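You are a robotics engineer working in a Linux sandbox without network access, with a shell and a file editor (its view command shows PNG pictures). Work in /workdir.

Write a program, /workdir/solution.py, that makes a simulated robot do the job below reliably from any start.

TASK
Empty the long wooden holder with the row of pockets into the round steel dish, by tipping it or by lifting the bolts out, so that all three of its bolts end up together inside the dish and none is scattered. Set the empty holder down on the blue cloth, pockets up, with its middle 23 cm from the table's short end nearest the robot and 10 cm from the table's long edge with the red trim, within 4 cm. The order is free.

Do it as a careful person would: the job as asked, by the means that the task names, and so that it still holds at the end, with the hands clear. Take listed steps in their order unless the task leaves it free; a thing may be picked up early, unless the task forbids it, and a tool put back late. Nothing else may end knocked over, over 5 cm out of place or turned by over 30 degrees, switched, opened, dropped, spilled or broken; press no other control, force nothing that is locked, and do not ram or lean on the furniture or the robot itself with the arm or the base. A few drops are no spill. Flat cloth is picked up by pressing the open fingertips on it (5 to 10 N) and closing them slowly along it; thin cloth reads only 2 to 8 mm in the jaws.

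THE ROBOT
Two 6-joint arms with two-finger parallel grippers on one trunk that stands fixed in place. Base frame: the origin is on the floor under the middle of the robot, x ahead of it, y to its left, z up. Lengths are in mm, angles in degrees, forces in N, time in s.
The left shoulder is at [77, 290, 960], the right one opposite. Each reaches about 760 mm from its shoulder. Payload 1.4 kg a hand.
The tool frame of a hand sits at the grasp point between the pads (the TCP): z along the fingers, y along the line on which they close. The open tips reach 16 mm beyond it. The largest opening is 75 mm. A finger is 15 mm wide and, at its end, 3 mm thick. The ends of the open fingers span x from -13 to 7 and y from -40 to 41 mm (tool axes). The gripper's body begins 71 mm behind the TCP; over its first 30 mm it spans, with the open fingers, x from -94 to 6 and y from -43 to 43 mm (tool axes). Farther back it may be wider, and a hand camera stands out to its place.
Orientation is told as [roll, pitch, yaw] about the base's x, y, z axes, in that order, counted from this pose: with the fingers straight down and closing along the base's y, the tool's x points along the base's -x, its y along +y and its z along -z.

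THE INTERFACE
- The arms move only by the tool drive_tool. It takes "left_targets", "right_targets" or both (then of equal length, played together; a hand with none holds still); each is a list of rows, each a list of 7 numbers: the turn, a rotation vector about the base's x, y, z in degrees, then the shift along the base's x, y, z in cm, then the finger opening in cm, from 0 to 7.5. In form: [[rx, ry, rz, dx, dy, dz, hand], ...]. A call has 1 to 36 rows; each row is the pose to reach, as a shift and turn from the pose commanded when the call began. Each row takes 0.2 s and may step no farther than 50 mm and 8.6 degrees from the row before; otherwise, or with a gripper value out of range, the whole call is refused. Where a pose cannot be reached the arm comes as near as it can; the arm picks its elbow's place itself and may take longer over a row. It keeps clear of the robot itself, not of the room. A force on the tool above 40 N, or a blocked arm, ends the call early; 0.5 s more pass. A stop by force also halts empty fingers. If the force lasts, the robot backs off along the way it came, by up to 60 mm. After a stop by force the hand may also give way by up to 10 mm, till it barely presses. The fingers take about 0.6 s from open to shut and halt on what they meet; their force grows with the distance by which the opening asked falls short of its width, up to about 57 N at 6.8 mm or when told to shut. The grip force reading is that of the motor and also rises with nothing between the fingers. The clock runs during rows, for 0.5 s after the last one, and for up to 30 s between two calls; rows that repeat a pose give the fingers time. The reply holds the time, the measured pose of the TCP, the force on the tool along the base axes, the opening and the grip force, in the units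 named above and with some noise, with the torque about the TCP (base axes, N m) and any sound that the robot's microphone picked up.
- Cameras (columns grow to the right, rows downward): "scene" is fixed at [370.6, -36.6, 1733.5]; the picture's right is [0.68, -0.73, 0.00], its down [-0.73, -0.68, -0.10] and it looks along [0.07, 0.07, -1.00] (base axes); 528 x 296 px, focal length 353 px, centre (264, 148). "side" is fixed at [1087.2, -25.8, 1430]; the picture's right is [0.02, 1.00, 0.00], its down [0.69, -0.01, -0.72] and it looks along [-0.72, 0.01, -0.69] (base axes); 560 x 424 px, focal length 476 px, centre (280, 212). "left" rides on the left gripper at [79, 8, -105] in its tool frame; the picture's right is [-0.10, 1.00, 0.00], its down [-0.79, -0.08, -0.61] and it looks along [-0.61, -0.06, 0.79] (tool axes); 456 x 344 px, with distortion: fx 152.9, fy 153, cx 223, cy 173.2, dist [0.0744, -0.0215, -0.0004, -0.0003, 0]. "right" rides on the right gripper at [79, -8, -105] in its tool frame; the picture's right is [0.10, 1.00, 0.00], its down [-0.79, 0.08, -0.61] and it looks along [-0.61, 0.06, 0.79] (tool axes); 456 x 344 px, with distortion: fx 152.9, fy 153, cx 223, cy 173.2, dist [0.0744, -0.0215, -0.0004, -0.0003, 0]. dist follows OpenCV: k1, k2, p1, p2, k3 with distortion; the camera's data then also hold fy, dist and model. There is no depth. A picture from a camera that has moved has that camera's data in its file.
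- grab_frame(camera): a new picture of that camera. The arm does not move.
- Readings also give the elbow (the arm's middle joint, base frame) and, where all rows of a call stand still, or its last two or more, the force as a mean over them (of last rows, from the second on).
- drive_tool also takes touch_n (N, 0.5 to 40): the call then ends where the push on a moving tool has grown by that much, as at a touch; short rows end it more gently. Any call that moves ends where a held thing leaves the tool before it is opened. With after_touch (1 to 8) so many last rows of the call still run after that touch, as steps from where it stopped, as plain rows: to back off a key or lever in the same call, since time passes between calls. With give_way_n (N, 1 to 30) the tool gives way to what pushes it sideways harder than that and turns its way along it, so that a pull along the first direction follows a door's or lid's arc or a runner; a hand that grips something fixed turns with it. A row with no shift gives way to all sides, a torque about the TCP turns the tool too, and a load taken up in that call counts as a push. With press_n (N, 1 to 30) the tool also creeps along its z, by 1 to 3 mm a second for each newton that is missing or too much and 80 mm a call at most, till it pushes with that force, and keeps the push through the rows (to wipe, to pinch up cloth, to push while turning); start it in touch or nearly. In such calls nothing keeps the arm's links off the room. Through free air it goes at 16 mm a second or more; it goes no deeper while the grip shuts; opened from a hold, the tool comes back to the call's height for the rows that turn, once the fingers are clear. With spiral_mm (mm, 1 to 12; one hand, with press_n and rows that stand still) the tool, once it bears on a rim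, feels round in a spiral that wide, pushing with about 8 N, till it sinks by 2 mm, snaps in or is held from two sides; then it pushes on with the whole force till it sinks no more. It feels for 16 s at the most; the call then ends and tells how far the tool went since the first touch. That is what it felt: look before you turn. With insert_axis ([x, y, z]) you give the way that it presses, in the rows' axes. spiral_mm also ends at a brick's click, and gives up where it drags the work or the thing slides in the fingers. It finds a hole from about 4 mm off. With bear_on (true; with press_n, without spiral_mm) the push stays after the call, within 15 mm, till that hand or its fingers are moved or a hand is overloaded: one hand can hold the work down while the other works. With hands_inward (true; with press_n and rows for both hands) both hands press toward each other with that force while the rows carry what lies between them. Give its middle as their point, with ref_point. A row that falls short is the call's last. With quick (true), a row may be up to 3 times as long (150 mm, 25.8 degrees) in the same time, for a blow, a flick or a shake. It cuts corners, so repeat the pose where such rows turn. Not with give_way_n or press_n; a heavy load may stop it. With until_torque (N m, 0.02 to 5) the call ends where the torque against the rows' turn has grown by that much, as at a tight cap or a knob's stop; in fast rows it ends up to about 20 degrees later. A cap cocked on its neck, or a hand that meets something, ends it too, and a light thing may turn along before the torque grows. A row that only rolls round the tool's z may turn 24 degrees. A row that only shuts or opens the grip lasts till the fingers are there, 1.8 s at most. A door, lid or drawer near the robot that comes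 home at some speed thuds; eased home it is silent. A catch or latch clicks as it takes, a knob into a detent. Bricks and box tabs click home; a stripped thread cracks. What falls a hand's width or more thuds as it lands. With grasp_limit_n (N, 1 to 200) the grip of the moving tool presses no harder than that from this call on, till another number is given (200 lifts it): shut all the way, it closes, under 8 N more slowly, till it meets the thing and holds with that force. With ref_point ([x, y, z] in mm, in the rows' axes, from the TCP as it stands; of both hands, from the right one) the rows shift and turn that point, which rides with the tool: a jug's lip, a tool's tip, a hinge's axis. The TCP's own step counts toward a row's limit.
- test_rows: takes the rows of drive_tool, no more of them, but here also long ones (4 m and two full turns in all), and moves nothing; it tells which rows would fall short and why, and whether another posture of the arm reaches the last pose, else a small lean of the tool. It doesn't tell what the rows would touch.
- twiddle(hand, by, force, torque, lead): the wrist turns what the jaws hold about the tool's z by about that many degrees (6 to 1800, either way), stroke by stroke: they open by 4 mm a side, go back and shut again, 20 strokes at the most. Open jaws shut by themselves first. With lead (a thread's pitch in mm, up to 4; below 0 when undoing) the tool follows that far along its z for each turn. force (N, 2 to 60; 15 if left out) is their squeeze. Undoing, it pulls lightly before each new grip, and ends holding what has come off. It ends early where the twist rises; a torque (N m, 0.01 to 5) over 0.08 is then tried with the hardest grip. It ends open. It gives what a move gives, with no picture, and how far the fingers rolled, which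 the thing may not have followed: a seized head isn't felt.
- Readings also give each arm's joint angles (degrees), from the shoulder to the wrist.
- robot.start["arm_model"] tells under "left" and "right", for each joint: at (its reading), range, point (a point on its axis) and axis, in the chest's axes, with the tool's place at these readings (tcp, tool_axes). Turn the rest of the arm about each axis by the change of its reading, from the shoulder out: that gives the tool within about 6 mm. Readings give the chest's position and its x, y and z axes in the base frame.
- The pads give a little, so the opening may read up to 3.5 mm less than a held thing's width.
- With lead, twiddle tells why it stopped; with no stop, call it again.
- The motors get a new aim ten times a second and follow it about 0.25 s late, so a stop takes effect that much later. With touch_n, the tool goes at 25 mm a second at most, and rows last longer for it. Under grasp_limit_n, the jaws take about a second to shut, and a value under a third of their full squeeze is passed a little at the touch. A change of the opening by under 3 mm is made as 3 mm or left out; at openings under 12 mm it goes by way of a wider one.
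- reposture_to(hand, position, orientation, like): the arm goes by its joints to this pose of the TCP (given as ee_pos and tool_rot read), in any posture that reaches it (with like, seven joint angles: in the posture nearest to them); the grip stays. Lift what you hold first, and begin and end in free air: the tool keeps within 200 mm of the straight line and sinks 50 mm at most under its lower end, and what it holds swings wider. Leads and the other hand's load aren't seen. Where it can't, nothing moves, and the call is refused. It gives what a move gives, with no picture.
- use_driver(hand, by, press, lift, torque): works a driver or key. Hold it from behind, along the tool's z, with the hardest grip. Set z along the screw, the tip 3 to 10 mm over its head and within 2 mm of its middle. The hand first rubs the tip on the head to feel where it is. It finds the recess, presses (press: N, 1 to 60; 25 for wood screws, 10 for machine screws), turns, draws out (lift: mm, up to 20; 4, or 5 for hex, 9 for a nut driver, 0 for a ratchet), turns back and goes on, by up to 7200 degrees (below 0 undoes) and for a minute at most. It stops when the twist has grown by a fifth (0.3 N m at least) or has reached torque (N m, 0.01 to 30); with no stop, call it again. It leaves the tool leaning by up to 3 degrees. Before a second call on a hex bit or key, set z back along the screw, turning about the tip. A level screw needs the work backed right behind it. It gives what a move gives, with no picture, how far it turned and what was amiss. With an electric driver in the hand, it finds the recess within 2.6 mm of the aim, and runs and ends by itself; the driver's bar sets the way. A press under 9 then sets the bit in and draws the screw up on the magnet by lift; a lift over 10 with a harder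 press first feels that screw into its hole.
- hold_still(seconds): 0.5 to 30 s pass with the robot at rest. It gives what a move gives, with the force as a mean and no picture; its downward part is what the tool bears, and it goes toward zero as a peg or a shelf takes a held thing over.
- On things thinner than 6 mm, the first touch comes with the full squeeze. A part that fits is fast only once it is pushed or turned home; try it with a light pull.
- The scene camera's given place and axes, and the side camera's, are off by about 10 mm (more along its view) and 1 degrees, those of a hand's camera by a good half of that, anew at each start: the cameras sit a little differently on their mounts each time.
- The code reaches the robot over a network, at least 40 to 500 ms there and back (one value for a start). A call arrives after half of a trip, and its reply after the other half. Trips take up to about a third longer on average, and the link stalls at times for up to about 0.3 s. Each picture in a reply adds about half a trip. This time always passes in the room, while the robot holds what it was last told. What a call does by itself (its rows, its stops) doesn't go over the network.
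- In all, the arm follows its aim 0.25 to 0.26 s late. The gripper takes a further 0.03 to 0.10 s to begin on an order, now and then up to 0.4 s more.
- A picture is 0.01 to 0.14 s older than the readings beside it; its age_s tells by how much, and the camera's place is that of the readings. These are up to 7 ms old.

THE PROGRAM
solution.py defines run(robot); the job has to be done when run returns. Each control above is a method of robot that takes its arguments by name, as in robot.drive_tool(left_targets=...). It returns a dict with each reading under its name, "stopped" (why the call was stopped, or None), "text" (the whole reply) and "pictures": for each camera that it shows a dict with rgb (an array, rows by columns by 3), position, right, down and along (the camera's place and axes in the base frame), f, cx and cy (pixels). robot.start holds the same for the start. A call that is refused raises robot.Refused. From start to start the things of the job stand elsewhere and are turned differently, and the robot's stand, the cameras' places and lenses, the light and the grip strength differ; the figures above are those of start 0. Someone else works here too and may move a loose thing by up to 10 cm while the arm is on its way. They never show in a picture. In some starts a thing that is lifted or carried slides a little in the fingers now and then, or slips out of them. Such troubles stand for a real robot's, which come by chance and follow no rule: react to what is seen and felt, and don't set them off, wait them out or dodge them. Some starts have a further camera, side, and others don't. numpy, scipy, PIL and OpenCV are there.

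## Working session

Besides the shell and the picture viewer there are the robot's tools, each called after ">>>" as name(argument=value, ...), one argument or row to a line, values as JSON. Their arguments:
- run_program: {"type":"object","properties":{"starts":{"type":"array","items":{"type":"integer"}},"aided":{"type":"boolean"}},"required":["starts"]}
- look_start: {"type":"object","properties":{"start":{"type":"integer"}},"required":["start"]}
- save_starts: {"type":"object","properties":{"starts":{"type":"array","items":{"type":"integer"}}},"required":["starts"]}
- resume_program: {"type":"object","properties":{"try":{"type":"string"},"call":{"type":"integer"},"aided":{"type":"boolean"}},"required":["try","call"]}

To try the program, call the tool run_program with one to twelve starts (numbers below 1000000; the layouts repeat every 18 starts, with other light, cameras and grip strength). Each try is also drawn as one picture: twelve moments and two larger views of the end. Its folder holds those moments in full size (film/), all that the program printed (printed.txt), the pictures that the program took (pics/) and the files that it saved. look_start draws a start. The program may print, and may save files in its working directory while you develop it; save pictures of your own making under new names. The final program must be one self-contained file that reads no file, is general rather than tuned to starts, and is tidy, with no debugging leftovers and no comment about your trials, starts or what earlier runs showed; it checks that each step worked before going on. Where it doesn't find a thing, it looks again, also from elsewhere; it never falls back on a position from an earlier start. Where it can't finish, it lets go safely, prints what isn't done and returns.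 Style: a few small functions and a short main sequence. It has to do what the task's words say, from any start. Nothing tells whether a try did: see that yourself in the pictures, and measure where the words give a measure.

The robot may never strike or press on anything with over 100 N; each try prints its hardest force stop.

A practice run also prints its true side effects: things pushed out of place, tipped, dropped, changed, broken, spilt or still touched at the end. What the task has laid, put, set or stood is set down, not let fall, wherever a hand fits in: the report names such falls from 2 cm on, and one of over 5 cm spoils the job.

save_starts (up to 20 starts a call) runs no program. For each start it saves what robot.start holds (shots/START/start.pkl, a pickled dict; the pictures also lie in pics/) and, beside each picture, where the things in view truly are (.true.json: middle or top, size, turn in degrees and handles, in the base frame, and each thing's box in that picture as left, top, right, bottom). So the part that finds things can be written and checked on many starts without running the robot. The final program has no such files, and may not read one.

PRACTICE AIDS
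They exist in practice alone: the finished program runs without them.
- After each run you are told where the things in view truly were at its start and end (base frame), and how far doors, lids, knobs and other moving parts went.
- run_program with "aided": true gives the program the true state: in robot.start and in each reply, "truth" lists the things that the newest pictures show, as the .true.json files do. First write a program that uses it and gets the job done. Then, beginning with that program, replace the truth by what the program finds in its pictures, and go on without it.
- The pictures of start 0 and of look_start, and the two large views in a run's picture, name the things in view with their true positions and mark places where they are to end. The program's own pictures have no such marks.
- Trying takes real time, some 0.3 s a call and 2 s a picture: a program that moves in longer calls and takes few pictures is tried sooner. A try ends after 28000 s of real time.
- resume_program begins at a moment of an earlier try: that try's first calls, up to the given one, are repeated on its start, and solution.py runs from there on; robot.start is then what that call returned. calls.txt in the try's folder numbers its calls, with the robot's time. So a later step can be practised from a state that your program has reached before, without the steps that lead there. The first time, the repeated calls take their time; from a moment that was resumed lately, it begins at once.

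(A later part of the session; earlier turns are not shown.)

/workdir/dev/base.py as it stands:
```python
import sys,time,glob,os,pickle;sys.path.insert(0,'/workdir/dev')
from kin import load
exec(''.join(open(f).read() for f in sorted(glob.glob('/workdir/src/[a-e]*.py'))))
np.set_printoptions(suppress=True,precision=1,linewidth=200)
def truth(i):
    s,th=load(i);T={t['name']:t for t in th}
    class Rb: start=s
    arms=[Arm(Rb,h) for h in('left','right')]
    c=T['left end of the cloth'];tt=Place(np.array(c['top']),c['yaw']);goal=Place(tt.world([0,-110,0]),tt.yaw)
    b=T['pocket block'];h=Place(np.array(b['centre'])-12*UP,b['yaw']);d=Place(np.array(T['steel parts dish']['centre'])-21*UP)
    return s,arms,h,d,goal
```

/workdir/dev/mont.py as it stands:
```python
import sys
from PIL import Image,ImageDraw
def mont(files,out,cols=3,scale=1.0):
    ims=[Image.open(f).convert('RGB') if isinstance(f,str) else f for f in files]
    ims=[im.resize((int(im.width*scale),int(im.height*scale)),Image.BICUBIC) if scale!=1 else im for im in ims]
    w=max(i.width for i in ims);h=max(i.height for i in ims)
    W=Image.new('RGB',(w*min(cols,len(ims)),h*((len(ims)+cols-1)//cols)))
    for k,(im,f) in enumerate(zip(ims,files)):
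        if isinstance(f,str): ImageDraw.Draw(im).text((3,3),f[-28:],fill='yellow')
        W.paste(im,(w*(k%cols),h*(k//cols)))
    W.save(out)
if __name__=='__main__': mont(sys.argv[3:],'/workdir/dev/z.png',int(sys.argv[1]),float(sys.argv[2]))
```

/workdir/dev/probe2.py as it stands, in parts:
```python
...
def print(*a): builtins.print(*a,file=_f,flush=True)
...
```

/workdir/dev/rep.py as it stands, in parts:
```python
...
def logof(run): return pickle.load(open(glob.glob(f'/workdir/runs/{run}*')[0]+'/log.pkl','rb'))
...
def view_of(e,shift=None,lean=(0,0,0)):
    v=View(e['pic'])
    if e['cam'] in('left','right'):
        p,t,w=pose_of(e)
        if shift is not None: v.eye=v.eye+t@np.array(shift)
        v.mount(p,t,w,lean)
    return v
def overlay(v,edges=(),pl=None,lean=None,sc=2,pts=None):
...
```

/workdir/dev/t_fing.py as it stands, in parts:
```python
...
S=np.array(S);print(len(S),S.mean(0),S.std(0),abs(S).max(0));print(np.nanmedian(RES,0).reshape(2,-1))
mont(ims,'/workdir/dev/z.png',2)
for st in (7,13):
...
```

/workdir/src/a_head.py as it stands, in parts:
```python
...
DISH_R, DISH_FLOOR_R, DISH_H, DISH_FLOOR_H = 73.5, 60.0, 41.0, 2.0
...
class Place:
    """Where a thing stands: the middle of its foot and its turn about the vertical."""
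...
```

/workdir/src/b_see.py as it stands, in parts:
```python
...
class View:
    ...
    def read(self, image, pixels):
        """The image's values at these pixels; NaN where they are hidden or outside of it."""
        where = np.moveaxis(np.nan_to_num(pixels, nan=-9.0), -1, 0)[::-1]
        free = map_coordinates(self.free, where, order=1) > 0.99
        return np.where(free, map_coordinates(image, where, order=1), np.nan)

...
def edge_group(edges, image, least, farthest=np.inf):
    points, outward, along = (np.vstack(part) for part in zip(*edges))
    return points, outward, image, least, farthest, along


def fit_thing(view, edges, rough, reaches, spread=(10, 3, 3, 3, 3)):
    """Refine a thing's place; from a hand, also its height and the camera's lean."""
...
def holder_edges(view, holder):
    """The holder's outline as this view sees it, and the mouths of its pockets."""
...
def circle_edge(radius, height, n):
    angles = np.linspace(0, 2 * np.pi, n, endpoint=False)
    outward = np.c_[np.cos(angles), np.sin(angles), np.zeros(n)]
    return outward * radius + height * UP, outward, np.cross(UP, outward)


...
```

```bash
cd /workdir; cat runs/008_start3/log.txt | cut -c1-190
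```

```text
   3.4    #1 l n=14 [250.3 492.2 994.8] w 74.9 0.1 F [2.9 2.  0.9] 
   6.4    #2 r n=12 [ 251.7 -490.8  996.6] w 74.9 0.1 F [ 1.3 -1.8  1.3] 
   6.4 bolt_signs [24.3 24.9 22.6  4.   2.5  2.7] (0.0s)
   6.4 survey scene holder [ 616.  -113.2] -35.3 dish [707.6   8.7] goal [429.2 -80.8] -44.9 full [-75, -125, -25] (0.7s)
   6.4 plan_bolt_grasp left cost 28.2 p [514.  -38.7 823.2] z [ -0.  -35.3 -45.2] y -0 side 0 (0.9s)
  13.2    #4 l n=22 [514.1 -38.2 875.8] w 74.9 0.1 F [-7.3  4.  -1.2] 
  13.2 measure holder moved 20.8 at [ 623.4 -132.6  761.6] -35.2 lean [-0.3  0.5  0.2] shift [-9.3 -0.9  5.8] err [-1.6 -6.6  1.6] 0.8 (0.6s)
  13.2 plan_bolt_grasp left cost 31.0 p [520.9 -58.1 824.7] z [  6.1 -34.7 -45.2] y 10 side 0 (0.3s)
  15.9    #6 l n=5 [521.4 -56.6 874. ] w 74.9 0.0 F [ 3.1 -1.5  0.1] 
  15.9 measure holder moved 2.2 at [ 623.  -133.7  763.3] -35.2 lean [-0.6  0.7  0.2] shift [-9.3 -1.   5.7] err [-2.  -7.7  3.3] 0.8 (0.6s)
  15.9 plan_bolt_grasp left cost 29.9 p [520.5 -59.3 826.5] z [  6.1 -34.7 -45.2] y 10 side 0 (0.3s)
  18.5    #8 l n=5 [519.9 -57.7 858.7] w 40.2 0.0 F [ 4.2 -1.7 -0.1] 
  18.5 go to [520.5 -59.3 861.5] miss [-0.6  1.6 -2.8] [0.3 0.3 0.2] (0.0s)
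  20.5    #9 l n=7 [522.2 -59.5 827.9] w 40.2 0.1 F [0.7 0.2 1.6] 
  20.5 go to [520.5 -59.3 826.5] miss [ 1.7 -0.2  1.4] [-0.2 -0.4  0.1] (0.0s)
  20.5 measure holder moved 1.2 at [ 623.5 -132.7  763. ] -35.3 lean [-0.3  0.4  0.2] shift [-9.3 -1.1  5.6] err [-1.5 -6.7  3. ] 0.7 (0.6s)
  22.7    #11 l n=4 [521.6 -57.7 827.3] w 40.2 0.1 F [ 4.6 -3.5  1. ] 
  22.7 go to [521.  -58.2 826.2] miss [0.6 0.5 1.1] [ 0.3 -0.1  0. ] (0.0s)
  24.1    #12 l n=3 [521.5 -57.7 826.9] w 6.6 49.8 F [-1.6  1.2  1. ] 
  26.9    #13 l n=11 [520.4 -56.5 854.4] w 6.6 49.5 F [-1.4 -0.2 -2.5] 
  26.9 go to [521.5 -57.7 856.9] miss [-1.1  1.2 -2.5] [ 0.4  0.4 -0. ] (0.0s)
  30.1    #14 l n=12 [693.    8.2 852. ] w 6.6 50.2 F [-4.5  2.6  0.7] 
  30.1 measure dish moved 17.7 at [713.6  -5.2 769. ] -0.0 lean [-0.2  0.7  0.2] shift [-9.3 -1.1  5.6] err [-0.4  1.8  9. ] (0.1s)
  32.1    #16 l n=5 [701.7  -3.4 868.5] w 6.6 50.0 F [0.9 0.8 0.7] 
  32.1 measure dish moved 4.2 at [712.5  -9.2 769.5] -0.0 lean [-0.3  0.5  0.2] shift [-9.3 -1.1  5.6] err [-1.5 -2.2  9.5] (0.1s)
  34.0    #18 l n=4 [700.2  -7.  862.2] w 6.6 50.4 F [10.5 -5.7 -1.2] 
  34.0 go to [700.5  -8.3 863.9] miss [-0.3  1.3 -1.7] [0.2 0.3 0.1] (0.0s)
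  36.6    #19 l n=10 [699.9  -7.7 814.9] w 6.6 49.6 F [-5.5  3.   2.4] 
  36.6 go to [700.5  -8.3 813.3] miss [-0.6  0.6  1.6] [0.2 0.2 0.1] (0.0s)
  39.3    #20 l n=3 [700.9  -6.3 815.6] w 21.4 0.0 F [ 0.2 -0.4 -0.1] 
  41.7    #21 l n=9 [692.4  -1.2 822.2] w 21.4 0.0 F [ 8.3 -4.6 -1.9] 
  41.7 go to [693.5  -2.3 829. ] miss [-1.1  1.1 -6.8] [0.3 1.  0. ] (0.0s)
  43.9    #22 l n=8 [699.8  -7.5 861.4] w 21.4 0.0 F [-7.6  2.7  0.1] 
  43.9 go to [700.5  -8.3 863.9] miss [-0.7  0.8 -2.5] [ 0.1  0.3 -0.1] (0.0s)
  49.8    #23 l n=26 [251.4 491.3 994.5] w 21.4 0.1 F [ 1.7 -1.8 -1.4] 
  49.8 bolt_signs [ 2.5 22.5 22.9  3.2  2.8  1.9] (0.0s)
  49.8 survey scene holder [ 616.  -113.2] -35.3 dish [707.6   8.7] goal [429.1 -80.8] -44.9 full [-25, -75] (0.7s)
  49.8 plan_bolt_grasp right cost 29.8 p [559.7 -88.1 823.2] z [ 30.6 -17.6 -45.2] y 60 side 0 (0.5s)
  55.3    #25 r n=18 [558.7 -86.6 874. ] w 74.9 0.0 F [-5.2 -3.5 -1.2] 
  55.3 measure holder moved 14.3 at [ 625.1 -119.3  764.9] -35.4 lean [-1.3  0.5  0.2] shift [ 1.4 -0.8  4.4] err [0.1 6.7 4.9] 0.6 (0.6s)
  55.3 plan_bolt_grasp right cost 32.8 p [561.5 -75.  828.4] z [ 26.9  -9.8 -49.6] y 70 side 0 (0.5s)
  58.2    #27 r n=5 [561.4 -73.7 883.1] w 74.9 0.1 F [0.3 0.  0.5] 
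  58.2 measure holder moved 3.0 at [ 628.1 -119.9  765.2] -35.4 lean [-0.4  0.2  0.3] shift [ 1.4 -0.9  4.3] err [3.1 6.1 5.2] 0.6 (0.6s)
  58.2 plan_bolt_grasp right cost 33.1 p [564.6 -75.5 828.7] z [ 26.9  -9.8 -49.6] y 70 side 0 (0.3s)
  60.8    #29 r n=5 [565.7 -73.9 866.2] w 40.2 0.0 F [-5.1 -2.1  0.2] 
  60.8 go to [564.6 -75.5 863.7] miss [1.1 1.6 2.5] [ 0.3 -0.5 -0.1] (0.0s)
  62.8    #30 r n=7 [564.4 -74.3 830.4] w 40.2 0.2 F [-0.3  0.3  0.9] 
  62.8 go to [564.6 -75.5 828.7] miss [-0.2  1.2  1.7] [ 0.  -0.1 -0. ] (0.0s)
  62.8 measure holder moved 1.7 at [ 626.6 -120.2  764.4] -35.4 lean [-0.1  0.1  0.3] shift [ 1.4 -0.8  4.2] err [1.6 5.8 4.4] 0.6 (0.6s)
  65.1    #32 r n=5 [561.8 -76.3 825.3] w 40.2 0.0 F [3.5 2.6 0.9] 
  65.1 go to [563.1 -75.8 827.9] miss [-1.3 -0.5 -2.6] [-0.   0.4 -0. ] (0.0s)
  66.7    #33 r n=3 [561.9 -75.3 824.2] w 6.6 49.7 F [ 4.7  3.4 -0.2] 
  69.1    #34 r n=9 [560.1 -76.  849.5] w 6.6 50.3 F [ 0.  -0.3 -2. ] 
  69.1 go to [561.9 -75.3 854.2] miss [-1.8 -0.7 -4.7] [-0.2  0.5  0. ] (0.0s)
  74.3    #35 r n=22 [705.4 -14.2 849.4] w 6.6 50.1 F [-15.8  -7.4   1. ] 
  74.3 measure dish moved 15.0 at [713.9  -3.8 773.3] -0.0 lean [-0.9  2.5  0.3] shift [ 1.4 -0.8  4.2] err [-0.1  3.2 13.3] (0.1s)
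  76.1    #37 r n=4 [702.4 -11.  845.2] w 6.6 49.5 F [-0.8 -0.6 -3.2] 
  76.1 measure dish moved 3.1 at [712.1  -2.  775.1] -0.0 lean [-2.1  3.2  0.3] shift [ 1.4 -0.8  4.2] err [-1.9  5.  15.1] (0.1s)
  78.3    #39 r n=6 [701.4  -7.4 858.4] w 6.6 50.0 F [ 8.2  4.  -2.1] 
  78.3 go to [704.9  -5.8 868.7] miss [ -3.5  -1.6 -10.3] [-0.3  1.3 -0.2] (0.0s)
  81.3    #40 r n=12 [704.2  -6.6 819.6] w 6.6 49.9 F [-3.4 -1.9  1.3] 
  81.3 go to [704.9  -5.8 817.7] miss [-0.7 -0.8  1.9] [ 0.2  0.  -0.2] (0.0s)
  83.1    #41 r n=3 [704.5  -6.7 820.5] w 21.8 0.0 F [ 0.6 -1.2 -0.2] 
  85.5    #42 r n=9 [695.9 -12.5 826.2] w 21.8 0.0 F [ 7.5  3.8 -2.4] 
  85.5 go to [697.8 -11.7 833.4] miss [-1.9 -0.8 -7.2] [-0.3  0.9  0.1] (0.0s)
  87.5    #43 r n=7 [705.8  -5.7 873.2] w 21.8 0.1 F [ 1.2  0.1 -1.3] 
  87.5 go to [704.9  -5.8 868.7] miss [0.9 0.1 4.5] [ 0.2 -0.4 -0.1] (0.0s)
  93.3    #44 r n=26 [ 251.6 -491.2  996.8] w 21.8 0.1 F [ 1.4 -1.2  1.6] 
  93.3 bolt_signs [ 1.5  2.4 22.1  3.3  2.7  3.2] (0.0s)
  93.3 survey scene holder [ 615.6 -113.9] -35.0 dish [707.6   8.6] goal [429.1 -80.8] -44.9 full [-25] (0.7s)
  93.3 plan_bolt_grasp right cost 28.5 p [ 600.3 -111.6  823.2] z [ 30.6 -17.6 -45.2] y 60 side 0 (0.5s)
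  98.9    #46 r n=18 [ 601.  -110.1  874.2] w 74.9 0.0 F [-5.7 -4.2  0.1] 
  98.9 measure holder moved 5.8 at [ 624.  -124.   764.7] -35.0 lean [-2.7  1.9  0.3] shift [ 1.4 -0.8  4.3] err [-1.   3.   4.7] -0.0 (0.6s)
  98.9 plan_bolt_grasp right cost 29.4 p [ 601.5 -108.4  827.9] z [ 30.6 -17.6 -45.2] y 60 side 0 (0.4s)
 101.6    #48 r n=5 [ 600.7 -109.1  862.7] w 39.8 0.1 F [-6.1 -3.8 -0.7] 
 101.6 go to [ 601.5 -108.4  862.9] miss [-0.8 -0.7 -0.2] [-0.2  0.2 -0. ] (0.0s)
 103.6    #49 r n=7 [ 600.  -109.4  828.3] w 39.8 0.2 F [-0.9  0.3  1.7] 
 103.6 go to [ 601.5 -108.4  827.9] miss [-1.5 -1.   0.4] [-0.1  0.1  0. ] (0.0s)
 103.6 measure holder moved 1.9 at [ 625.5 -122.8  764.5] -35.0 lean [-1.6  1.1  0.3] shift [ 1.4 -0.8  4.4] err [0.5 4.2 4.5] -0.0 (0.6s)
 105.7    #51 r n=4 [ 602.3 -107.5  828.2] w 39.8 0.0 F [-6.6 -3.9  0.3] 
 105.7 go to [ 603.  -107.3  827.6] miss [-0.7 -0.2  0.6] [ 0.3 -0.2 -0.1] (0.0s)
 107.1    #52 r n=3 [ 602.8 -107.4  828.2] w 6.6 50.2 F [-6.1 -3.8  0.4] 
 109.9    #53 r n=11 [ 601.8 -108.5  853.1] w 6.6 50.8 F [ 0.  -0.4 -2.6] 
 109.9 go to [ 602.8 -107.4  858.2] miss [-1.  -1.1 -5.1] [-0.1  0.7 -0.1] (0.0s)
 113.1    #54 r n=12 [704.7 -13.1 849.9] w 6.6 49.8 F [-2.3 -1.4  0.7] 
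 113.1 measure dish moved 15.5 at [710.5  -3.3 774.8] 0.0 lean [-2.4  1.6  0.3] shift [ 1.4 -0.8  4.4] err [-3.5  3.7 14.8] (0.1s)
 114.8    #56 r n=4 [698.8 -14.4 848.2] w 6.6 49.8 F [ 3.4  1.9 -2.1] 
 114.8 measure dish moved 1.8 at [710.2  -2.7 776.5] 0.0 lean [-2.2  2.2  0.3] shift [ 1.4 -0.8  4.4] err [-3.8  4.3 16.5] (0.1s)
 117.0    #58 r n=6 [699.5 -13.  860.4] w 6.6 49.1 F [ 1.7  0.3 -0.2] 
 117.0 go to [702.  -11.6 870.6] miss [ -2.5  -1.4 -10.2] [-0.4  0.9  0. ] (0.0s)
 120.0    #59 r n=12 [701.4 -11.7 821.1] w 6.6 49.5 F [-5.5 -2.4  2. ] 
 120.0 go to [702.  -11.6 819.6] miss [-0.6 -0.1  1.5] [-0.   0.1 -0.1] (0.0s)
 121.4    #60 r n=3 [701.4 -11.2 821.2] w 21.4 0.1 F [-2.1 -2.2  1.4] 
 123.8    #61 r n=9 [692.2 -14.5 830. ] w 21.4 0.1 F [ 7.9  3.3 -1.6] 
 123.8 go to [692.9 -13.1 835.3] miss [-0.7 -1.4 -5.3] [-0.4  0.6 -0.1] (0.0s)
 125.8    #62 r n=7 [702.5 -12.  873.6] w 21.4 0.1 F [ 0.6  0.2 -1.3] 
 125.8 go to [702.  -11.6 870.6] miss [ 0.5 -0.4  3. ] [ 0.2 -0.1 -0. ] (0.0s)
 131.0    #63 r n=23 [ 250.5 -491.   997.2] w 21.4 0.1 F [ 3.1 -2.9  1.7] 
 131.0 bolt_signs [1.8 2.1 2.6 3.4 2.6 3.1] (0.0s)
 131.0 survey scene holder [ 614.5 -115.5] -34.6 dish [707.6   8.7] goal [429.1 -80.8] -44.9 full [] (0.6s)
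 131.0 plan_holder_grasp right cost 12.0 p [ 0.   0.  21.5] z [ 32.9   0.  -46.9] y 90 side -1.0 (0.1s)
 136.3    #65 r n=19 [ 622.  -125.4  827.8] w 74.9 0.0 F [3.4 1.8 1.7] 
 136.3 measure holder moved 8.6 at [ 629.3 -127.   764.1] -34.6 lean [-2.5  1.6  0.2] shift [ 1.4 -0.8  4.6] err [5.3 1.  4.1] 0.4 (0.6s)
 136.3 plan_holder_grasp right cost 21.7 p [-12.    0.   21.5] z [ 32.9   0.  -46.9] y 90 side -1.0 (0.1s)
 139.3    #67 r n=8 [ 611.9 -128.   822.4] w 74.9 0.0 F [ 5.2  3.1 -0.8] 
 139.3 go to [ 614.1 -127.9  826. ] miss [-2.2 -0.1 -3.6] [-0.1  0.5 -0.1] (0.0s)
 139.3 measure holder moved 5.2 at [ 625.2 -125.7  767. ] -34.6 lean [-1.1  1.   0.2] shift [ 1.4 -0.8  4.9] err [1.2 2.3 7. ] 0.4 (0.6s)
 142.6    #69 r n=10 [ 608.1 -128.   799.1] w 74.9 0.2 F [-5.4 -1.   0.5] 
 142.6 go to [ 610.  -126.5  800.9] miss [-1.9 -1.5 -1.8] [ 0.   0.4 -0.2] (0.0s)
 144.4    #70 r n=6 [ 615.2 -119.3  800.8] w 74.9 0.1 F [-6.6 -3.9  1.5] 
 144.4 go to [ 616.  -117.9  800.9] miss [-0.8 -1.4 -0.1] [ 0.   0.3 -0.2] (0.0s)
 147.4    #71 r n=12 [ 618.6 -115.3  789.8] w 74.9 0.0 F [-7.8 -4.1  0.5] 
 147.4 go to [ 618.1 -114.8  788.5] miss [ 0.5 -0.5  1.3] [0.3 0.1 0. ] (0.0s)
 148.8    #72 r n=3 [ 618.4 -115.6  789.6] w 69.8 50.3 F [-8.5 -4.5  0.5] 
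 148.8 measure holder moved 6.0 at [ 626.4 -121.2  763.3] -34.6 lean [-0.9  0.6  0.2] shift [ 1.4 -0.8  4.9] err [2.4 5.8 3.3] 0.4 (0.6s)
 152.1    #74 r n=10 [ 611.2 -117.5  800.8] w 69.8 50.0 F [-6.5 -4.2 -3.6] 
 152.1 go to [ 618.4 -115.6  807.6] miss [-7.2 -1.9 -6.8] [-0.2  2.1  0.1] (0.0s)
 157.3    #75 r n=23 [422.3 -86.1 792.4] w 69.8 50.3 F [ 4.1  1.9 -4.3] 
 157.3 go to [429.7 -85.3 804.3] miss [ -7.4  -0.8 -11.9] [0.1 2.4 0. ] (0.0s)
 160.3    #76 r n=12 [421.  -87.8 787.5] w 69.8 50.1 F [-2.4 -0.9  5.8] 
 160.3 go to [429.7 -85.3 783.3] miss [-8.7 -2.5  4.2] [-0.1  2.5  0. ] (0.0s)
 161.5    #77 r n=3 [424.5 -88.8 781.4] w 74.9 0.1 F [-1.1 -0.4  2.4] 
 164.5    #78 r n=12 [429.2 -85.8 836. ] w 74.9 0.1 F [ 1.9 -0.2 -1. ] 
 164.5 go to [429.7 -85.3 836.3] miss [-0.5 -0.5 -0.3] [-0.2  0.2  0.1] (0.0s)
 168.3    #79 r n=16 [ 251.9 -489.8  997.1] w 74.9 0.0 F [ 1.6 -0.4  0.1] 
 168.3 bolt_signs [1.8 1.8 2.4 1.3 2.5 3.2] (0.0s)
 168.3 survey scene holder [417.9 -89.2] -44.2 dish [707.6   8.8] goal [429.2 -80.8] -44.9 full [] (0.6s)
```

```bash
cd /workdir; grep -v '  #' runs/008_start0/log.txt | cut -c1-190 | head -34; grep -v '  #' runs/008_start0/log.txt | cut -c1-190 | tail -12
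```

```text
   6.8 bolt_signs [12.9 16.4 17.3  4.5  3.5  2.8] (0.0s)
   6.8 survey scene holder [483.5 -49.4] -41.7 dish [623.3  67.7] goal [ 473.7 -137.9] -43.7 full [-25, -75, -125] (0.7s)
   6.8 plan_bolt_grasp right cost 25.4 p [392.   31.6 825.8] z [  9.5 -11.4 -55.3] y -140 side 0 (1.8s)
  15.7 measure holder moved 12.6 at [495.5 -51.9 762.7] -42.5 lean [-0.2 -0.4  1.6] shift [-4.6  1.9 -0. ] err [  4.5 -12.9   2.7] 1.5 (0.6s)
  15.7 plan_bolt_grasp right cost 30.7 p [405.6  30.7 828.5] z [ 11.4  -9.5 -55.3] y -130 side 0 (0.9s)
  19.2 measure holder moved 2.5 at [498.  -51.8 762.5] -42.6 lean [ 0.2 -0.9  1.7] shift [-4.9  2.   0.2] err [  7.  -12.8   2.5] 1.4 (0.6s)
  19.2 plan_bolt_grasp right cost 30.0 p [408.2  30.9 828.3] z [ 11.4  -9.5 -55.3] y -130 side 0 (0.9s)
  22.7 go to [408.2  30.9 863.3] miss [-1.  -0.7 -0.3] [-0.2  0.1  0. ] (0.0s)
  24.8 go to [408.2  30.9 828.3] miss [-0.7  0.2 -0.1] [-0.1 -0.  -0. ] (0.0s)
  24.8 measure holder moved 2.3 at [497.9 -49.9 761.2] -42.6 lean [ 0.2 -1.   1.7] shift [-5.3  2.   0.3] err [  6.9 -10.9   1.2] 1.4 (0.6s)
  27.2 go to [408.   32.8 827. ] miss [0.5 0.9 0.3] [-0.1 -0.   0. ] (0.0s)
  31.4 go to [408.2  33.3 857.4] miss [-0.5 -0.9 -3.6] [-0.2  0.3 -0. ] (0.0s)
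  38.2 find_dish TROUBLE the dish is not in sight
  38.2 measure TROUBLE the dish is not in sight
  45.5 bolt_signs [ 2.7 16.1 17.3  4.1  3.2  2.8] (0.0s)
  45.5 survey scene holder [483.5 -49.5] -41.7 dish [620.5  70.4] goal [ 473.7 -137.9] -43.8 full [-25, -75, 25] (0.7s)
  45.5 plan_bolt_grasp left cost 25.5 p [444.1  -0.  825.8] z [ 11.4   9.5 -55.3] y -50 side 0 (1.8s)
  54.6 measure holder moved 8.2 at [492.2 -46.  761.6] -43.0 lean [ 0.6 -0.7  2.9] shift [-1.6  8.   6.3] err [ 1.2 -7.   1.6] 1.0 (0.6s)
  54.6 plan_bolt_grasp left cost 26.6 p [439.3   7.4 827.4] z [  9.5  11.4 -55.3] y -40 side 0 (1.0s)
  58.4 go to [439.3   7.4 862.4] miss [-1.2 -0.8  0.3] [ 0.2  0.4 -0.4] (0.0s)
  60.5 go to [439.3   7.4 827.4] miss [-1.5 -0.7 -0.3] [ 0.   0.2 -0.3] (0.0s)
  60.5 measure holder moved 1.8 at [491.2 -45.2 760.5] -43.0 lean [-0.2 -0.1  2.8] shift [-1.7  8.   6.4] err [ 0.2 -6.2  0.5] 1.0 (0.6s)
  62.8 go to [438.1   8.1 826.2] miss [-1.   0.3 -0.6] [ 0.   0.1 -0.2] (0.0s)
  67.2 go to [436.9   8.3 855.8] miss [ 0.1  1.5 -2.6] [0.3 0.4 0. ] (0.0s)
  71.5 measure dish moved 6.4 at [638.7  72.  763.2] 0.0 lean [0.  1.2 2.8] shift [-1.7  8.   6.4] err [3.7 0.  3.2] (0.1s)
  73.7 go to [626.8  84.5 852. ] miss [-3.3  0.5 -7.1] [0.5 1.  0.1] (0.0s)
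  76.8 go to [626.8  84.5 801. ] miss [ 1.1 -1.6  2.9] [-0.1 -0.5 -0.2] (0.0s)
  80.9 go to [620.   89.6 817.5] miss [-1.2 -0.7 -3.5] [0.1 0.3 0. ] (0.0s)
  83.0 go to [626.8  84.5 852. ] miss [-0.5  0.9 -3.9] [ 0.1  0.4 -0.1] (0.0s)
  87.7 bolt_signs [ 2.9  1.8 17.3  4.3  3.4  2.9] (0.0s)
  87.7 survey scene holder [483.4 -49.4] -41.7 dish [623.4  67.7] goal [ 473.7 -137.9] -43.7 full [-25, 25] (0.7s)
  87.7 plan_bolt_grasp left cost 25.9 p [480.5 -30.7 825.8] z [ 12.8   7.4 -55.3] y -60 side 0 (1.5s)
  97.1 measure holder moved 8.0 at [490.  -45.1 762.4] -42.2 lean [ 0.8 -0.5  3.7] shift [-1.8  7.9  6.5] err [-1.  -6.1  2.4] 1.8 (0.6s)
  97.1 plan_bolt_grasp left cost 27.6 p [474.  -26.9 828.2] z [ 12.8   7.4 -55.3] y -60 side 0 (0.8s)
 304.3 plan_holder_grasp right cost 0.2 p [ 0.   0.  21.5] z [  0.    0.  -57.3] y -90 side -1.0 (0.1s)
 307.6 go to [465.  -33.9 824.6] miss [-0.4 -1.  -1.5] [-0.   0.5 -0. ] (0.0s)
 307.6 measure holder moved 21.7 at [456.4 -11.9 754.8] -41.8 lean [ 0.8 -2.6  2.4] shift [-5.3  1.7  0.5] err [-34.6  27.1  -5.2] 2.2 (0.5s)
 315.9 bolt_signs [2.8 1.9 1.9 3.9 3.7 3.2] (0.0s)
 315.9 survey scene holder [483.4 -49.4] -41.7 dish [617.8  67.5] goal [ 473.7 -137.9] -43.7 full [] (0.6s)
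 315.9 plan_holder_grasp right cost 0.0 p [ 0.   0.  21.5] z [  0.    0.  -57.3] y -90 side -1.0 (0.1s)
 323.2 measure holder moved 22.2 at [474.7 -30.4 759.4] -41.7 lean [ 0.6 -2.7  2.4] shift [-5.3  1.7  0.5] err [-16.3   8.6  -0.6] 2.3 (0.5s)
 323.2 plan_holder_grasp right cost 0.6 p [ 0.   0.  21.5] z [  0.    0.  -57.3] y -90 side -1.0 (0.1s)
 325.7 measure holder moved 6.4 at [470.3 -25.8 759.7] -41.8 lean [ 0.7 -2.6  2.4] shift [-5.3  1.7  0.5] err [-20.7  13.2  -0.3] 2.2 (0.5s)
 325.7 plan_holder_grasp right cost 0.2 p [ 0.   0.  21.5] z [  0.    0.  -57.3] y -90 side -1.0 (0.1s)
 328.9 go to [463.7 -33.2 824.5] miss [-0.8 -1.  -2.1] [ 0.1  0.3 -0.1] (0.0s)
 328.9 measure holder moved 21.8 at [455.3 -10.7 755.1] -41.8 lean [ 1.  -2.8  2.4] shift [-5.3  1.7  0.5] err [-35.7  28.3  -4.9] 2.2 (0.5s)
```

View /workdir/runs/008_start3/film.png

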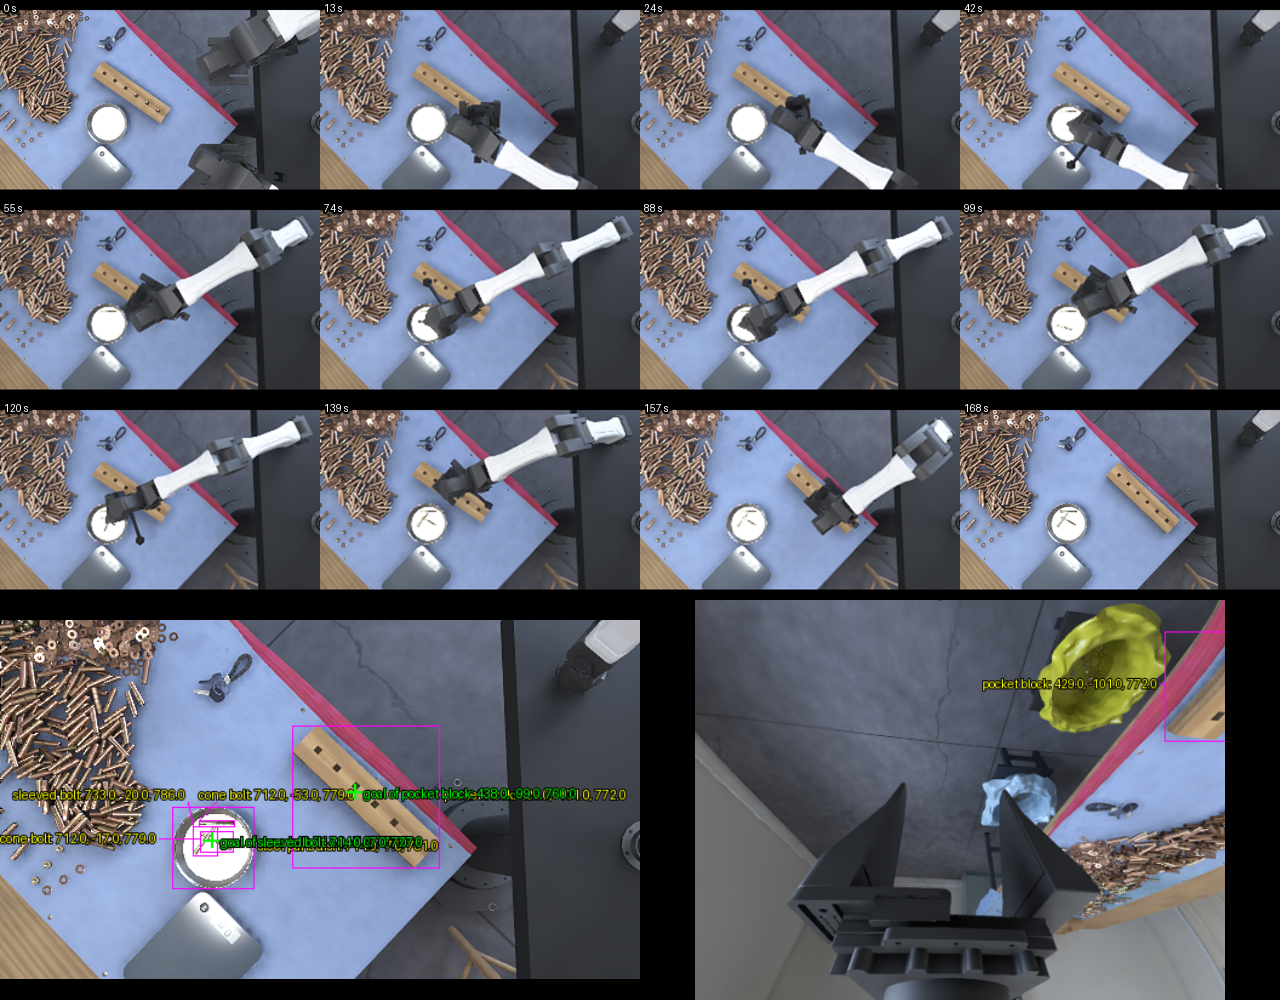

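```bash
cd /workdir; grep -n -B2 'TROUBLE' runs/008_start0/log.txt | cut -c1-150|head; tail -22 runs/008_start0/log.txt | grep '#' | cut -c1-100; python3 - <<'E'
exec(open('/workdir/dev/rep.py').read())
LL=logof('008_start0');L={e['n']:e for e in LL};print([(e['n'],e['cam']) for e in LL])
E
```

```text
21-  31.4 go to [408.2  33.3 857.4] miss [-0.5 -0.9 -3.6] [-0.2  0.3 -0. ] (0.0s)
22-  38.2    #14 r n=29 [606.6  68.4 850.4] w 6.6 57.2 F [-5.9 -4.2  0.4] 
23:  38.2 find_dish TROUBLE the dish is not in sight
24:  38.2 measure TROUBLE the dish is not in sight
 304.3    #124 r n=4 [475.1 -33.5 823.4] w 75.0 0.0 F [ 6.5  4.9 -0.7] 
 307.6    #126 r n=8 [464.6 -34.9 823.1] w 75.0 0.0 F [ 4.7  3.3 -1.5] 
 309.8    #128 r n=3 [464.5 -34.9 823. ] w 75.0 0.0 F [ 3.8  2.4 -1.3] 
 315.9    #129 r n=27 [ 251.2 -490.8  996.8] w 75.0 0.0 F [-0.3  0.4 -1.6] 
 323.2    #131 r n=28 [490.3 -44.5 832.1] w 75.0 0.1 F [-5.5 -3.2  0.3] 
 325.7    #133 r n=4 [473.9 -32.8 823.6] w 75.0 0.0 F [ 5.4  3.2 -0.8] 
 328.9    #135 r n=8 [462.9 -34.2 822.4] w 75.0 0.1 F [ 3.5  2.  -1. ] 
 331.0    #137 r n=3 [462.9 -34.2 822.4] w 75.0 0.1 F [ 4.   2.9 -0.9] 
[(3, 'scene'), (5, 'right'), (7, 'right'), (10, 'right'), (15, 'right'), (18, 'scene'), (20, 'left'), (23, 'left'), (28, 'left'), (35, 'scene'), (37, 'left'), (40, 'left'), (45, 'left'), (52, 'scene'), (54, 'right'), (57, 'right'), (62, 'scene'), (64, 'right'), (67, 'right'), (72, 'scene'), (74, 'left'), (77, 'left'), (82, 'scene'), (84, 'right'), (86, 'right'), (89, 'right'), (94, 'scene'), (96, 'right'), (98, 'right'), (100, 'right'), (103, 'scene'), (105, 'right'), (107, 'right'), (109, 'right'), (112, 'scene'), (114, 'right'), (116, 'right'), (118, 'right'), (121, 'scene'), (123, 'right'), (125, 'right'), (127, 'right'), (130, 'scene'), (132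, 'right'), (134, 'right'), (136, 'right')]
```

```bash
cd /workdir; python3 - <<'E'
exec(open('/workdir/dev/rep.py').read())
L={e['n']:e for e in logof('008_start0')};L3={e['n']:e for e in logof('008_start3')}
s,arms,h,d,goal=truth(0)
ims=[]
rim=lambda v:[edge_group([circle_edge(DISH_R,DISH_H,72)],v.warm,0.04)]
for e,sh,dd in ((L[15],(-5.3,1.7,.5),d),(L3[58-1],(1.4,-.8,4.4),truth(3)[3])):
    v=view_of(e,sh,(.3,-.8,1.7));pl,lean,m=fit_thing(v,rim(v),dd,(12,9,7,5,4,3,2,2),(6,.01,2,2,.01));print(pl,lean,m)
    ims.append(overlay(v,rim(v),pl,lean))
for n in (132,136):
    v=view_of(L[n],(-5.3,1.7,.5),(.3,-.8,2.3));k=Place(np.array([494.4,-48.3,759.7]),-42.)
    e=holder_edges(v,k);pl,lean,m=fit_thing(v,e,k,(12,9,7,5,4,3,2,2),(8,2,3,3,3));print(n,pl,lean,m)
    ims.append(overlay(v,e,pl,lean))
mont(ims,'/workdir/dev/z.png',2,.9)
E
```

```text
Place(at=array([641. ,  69.9, 752.8]), yaw=np.float64(1.0689890817092271e-08)) [ 0.6 -2.8  1.7] [(np.int64(64), np.int64(66))]
Place(at=array([722.6, -15.3, 753.9]), yaw=np.float64(-3.3298116445841486e-10)) [ 1.2 -2.4  1.7] [(np.int64(26), np.int64(61))]
132 Place(at=array([475. , -32.5, 759.6]), yaw=np.float64(-41.958494543480086)) [-0.4 -1.8  2.2] [(np.int64(86), np.int64(102)), (np.int64(3), np.int64(42))]
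136 Place(at=array([513. , -63.9, 754.1]), yaw=np.float64(-41.94126030349496)) [-0.  -1.8  2.2] [(np.int64(65), np.int64(77)), (np.int64(1), np.int64(32))]
```

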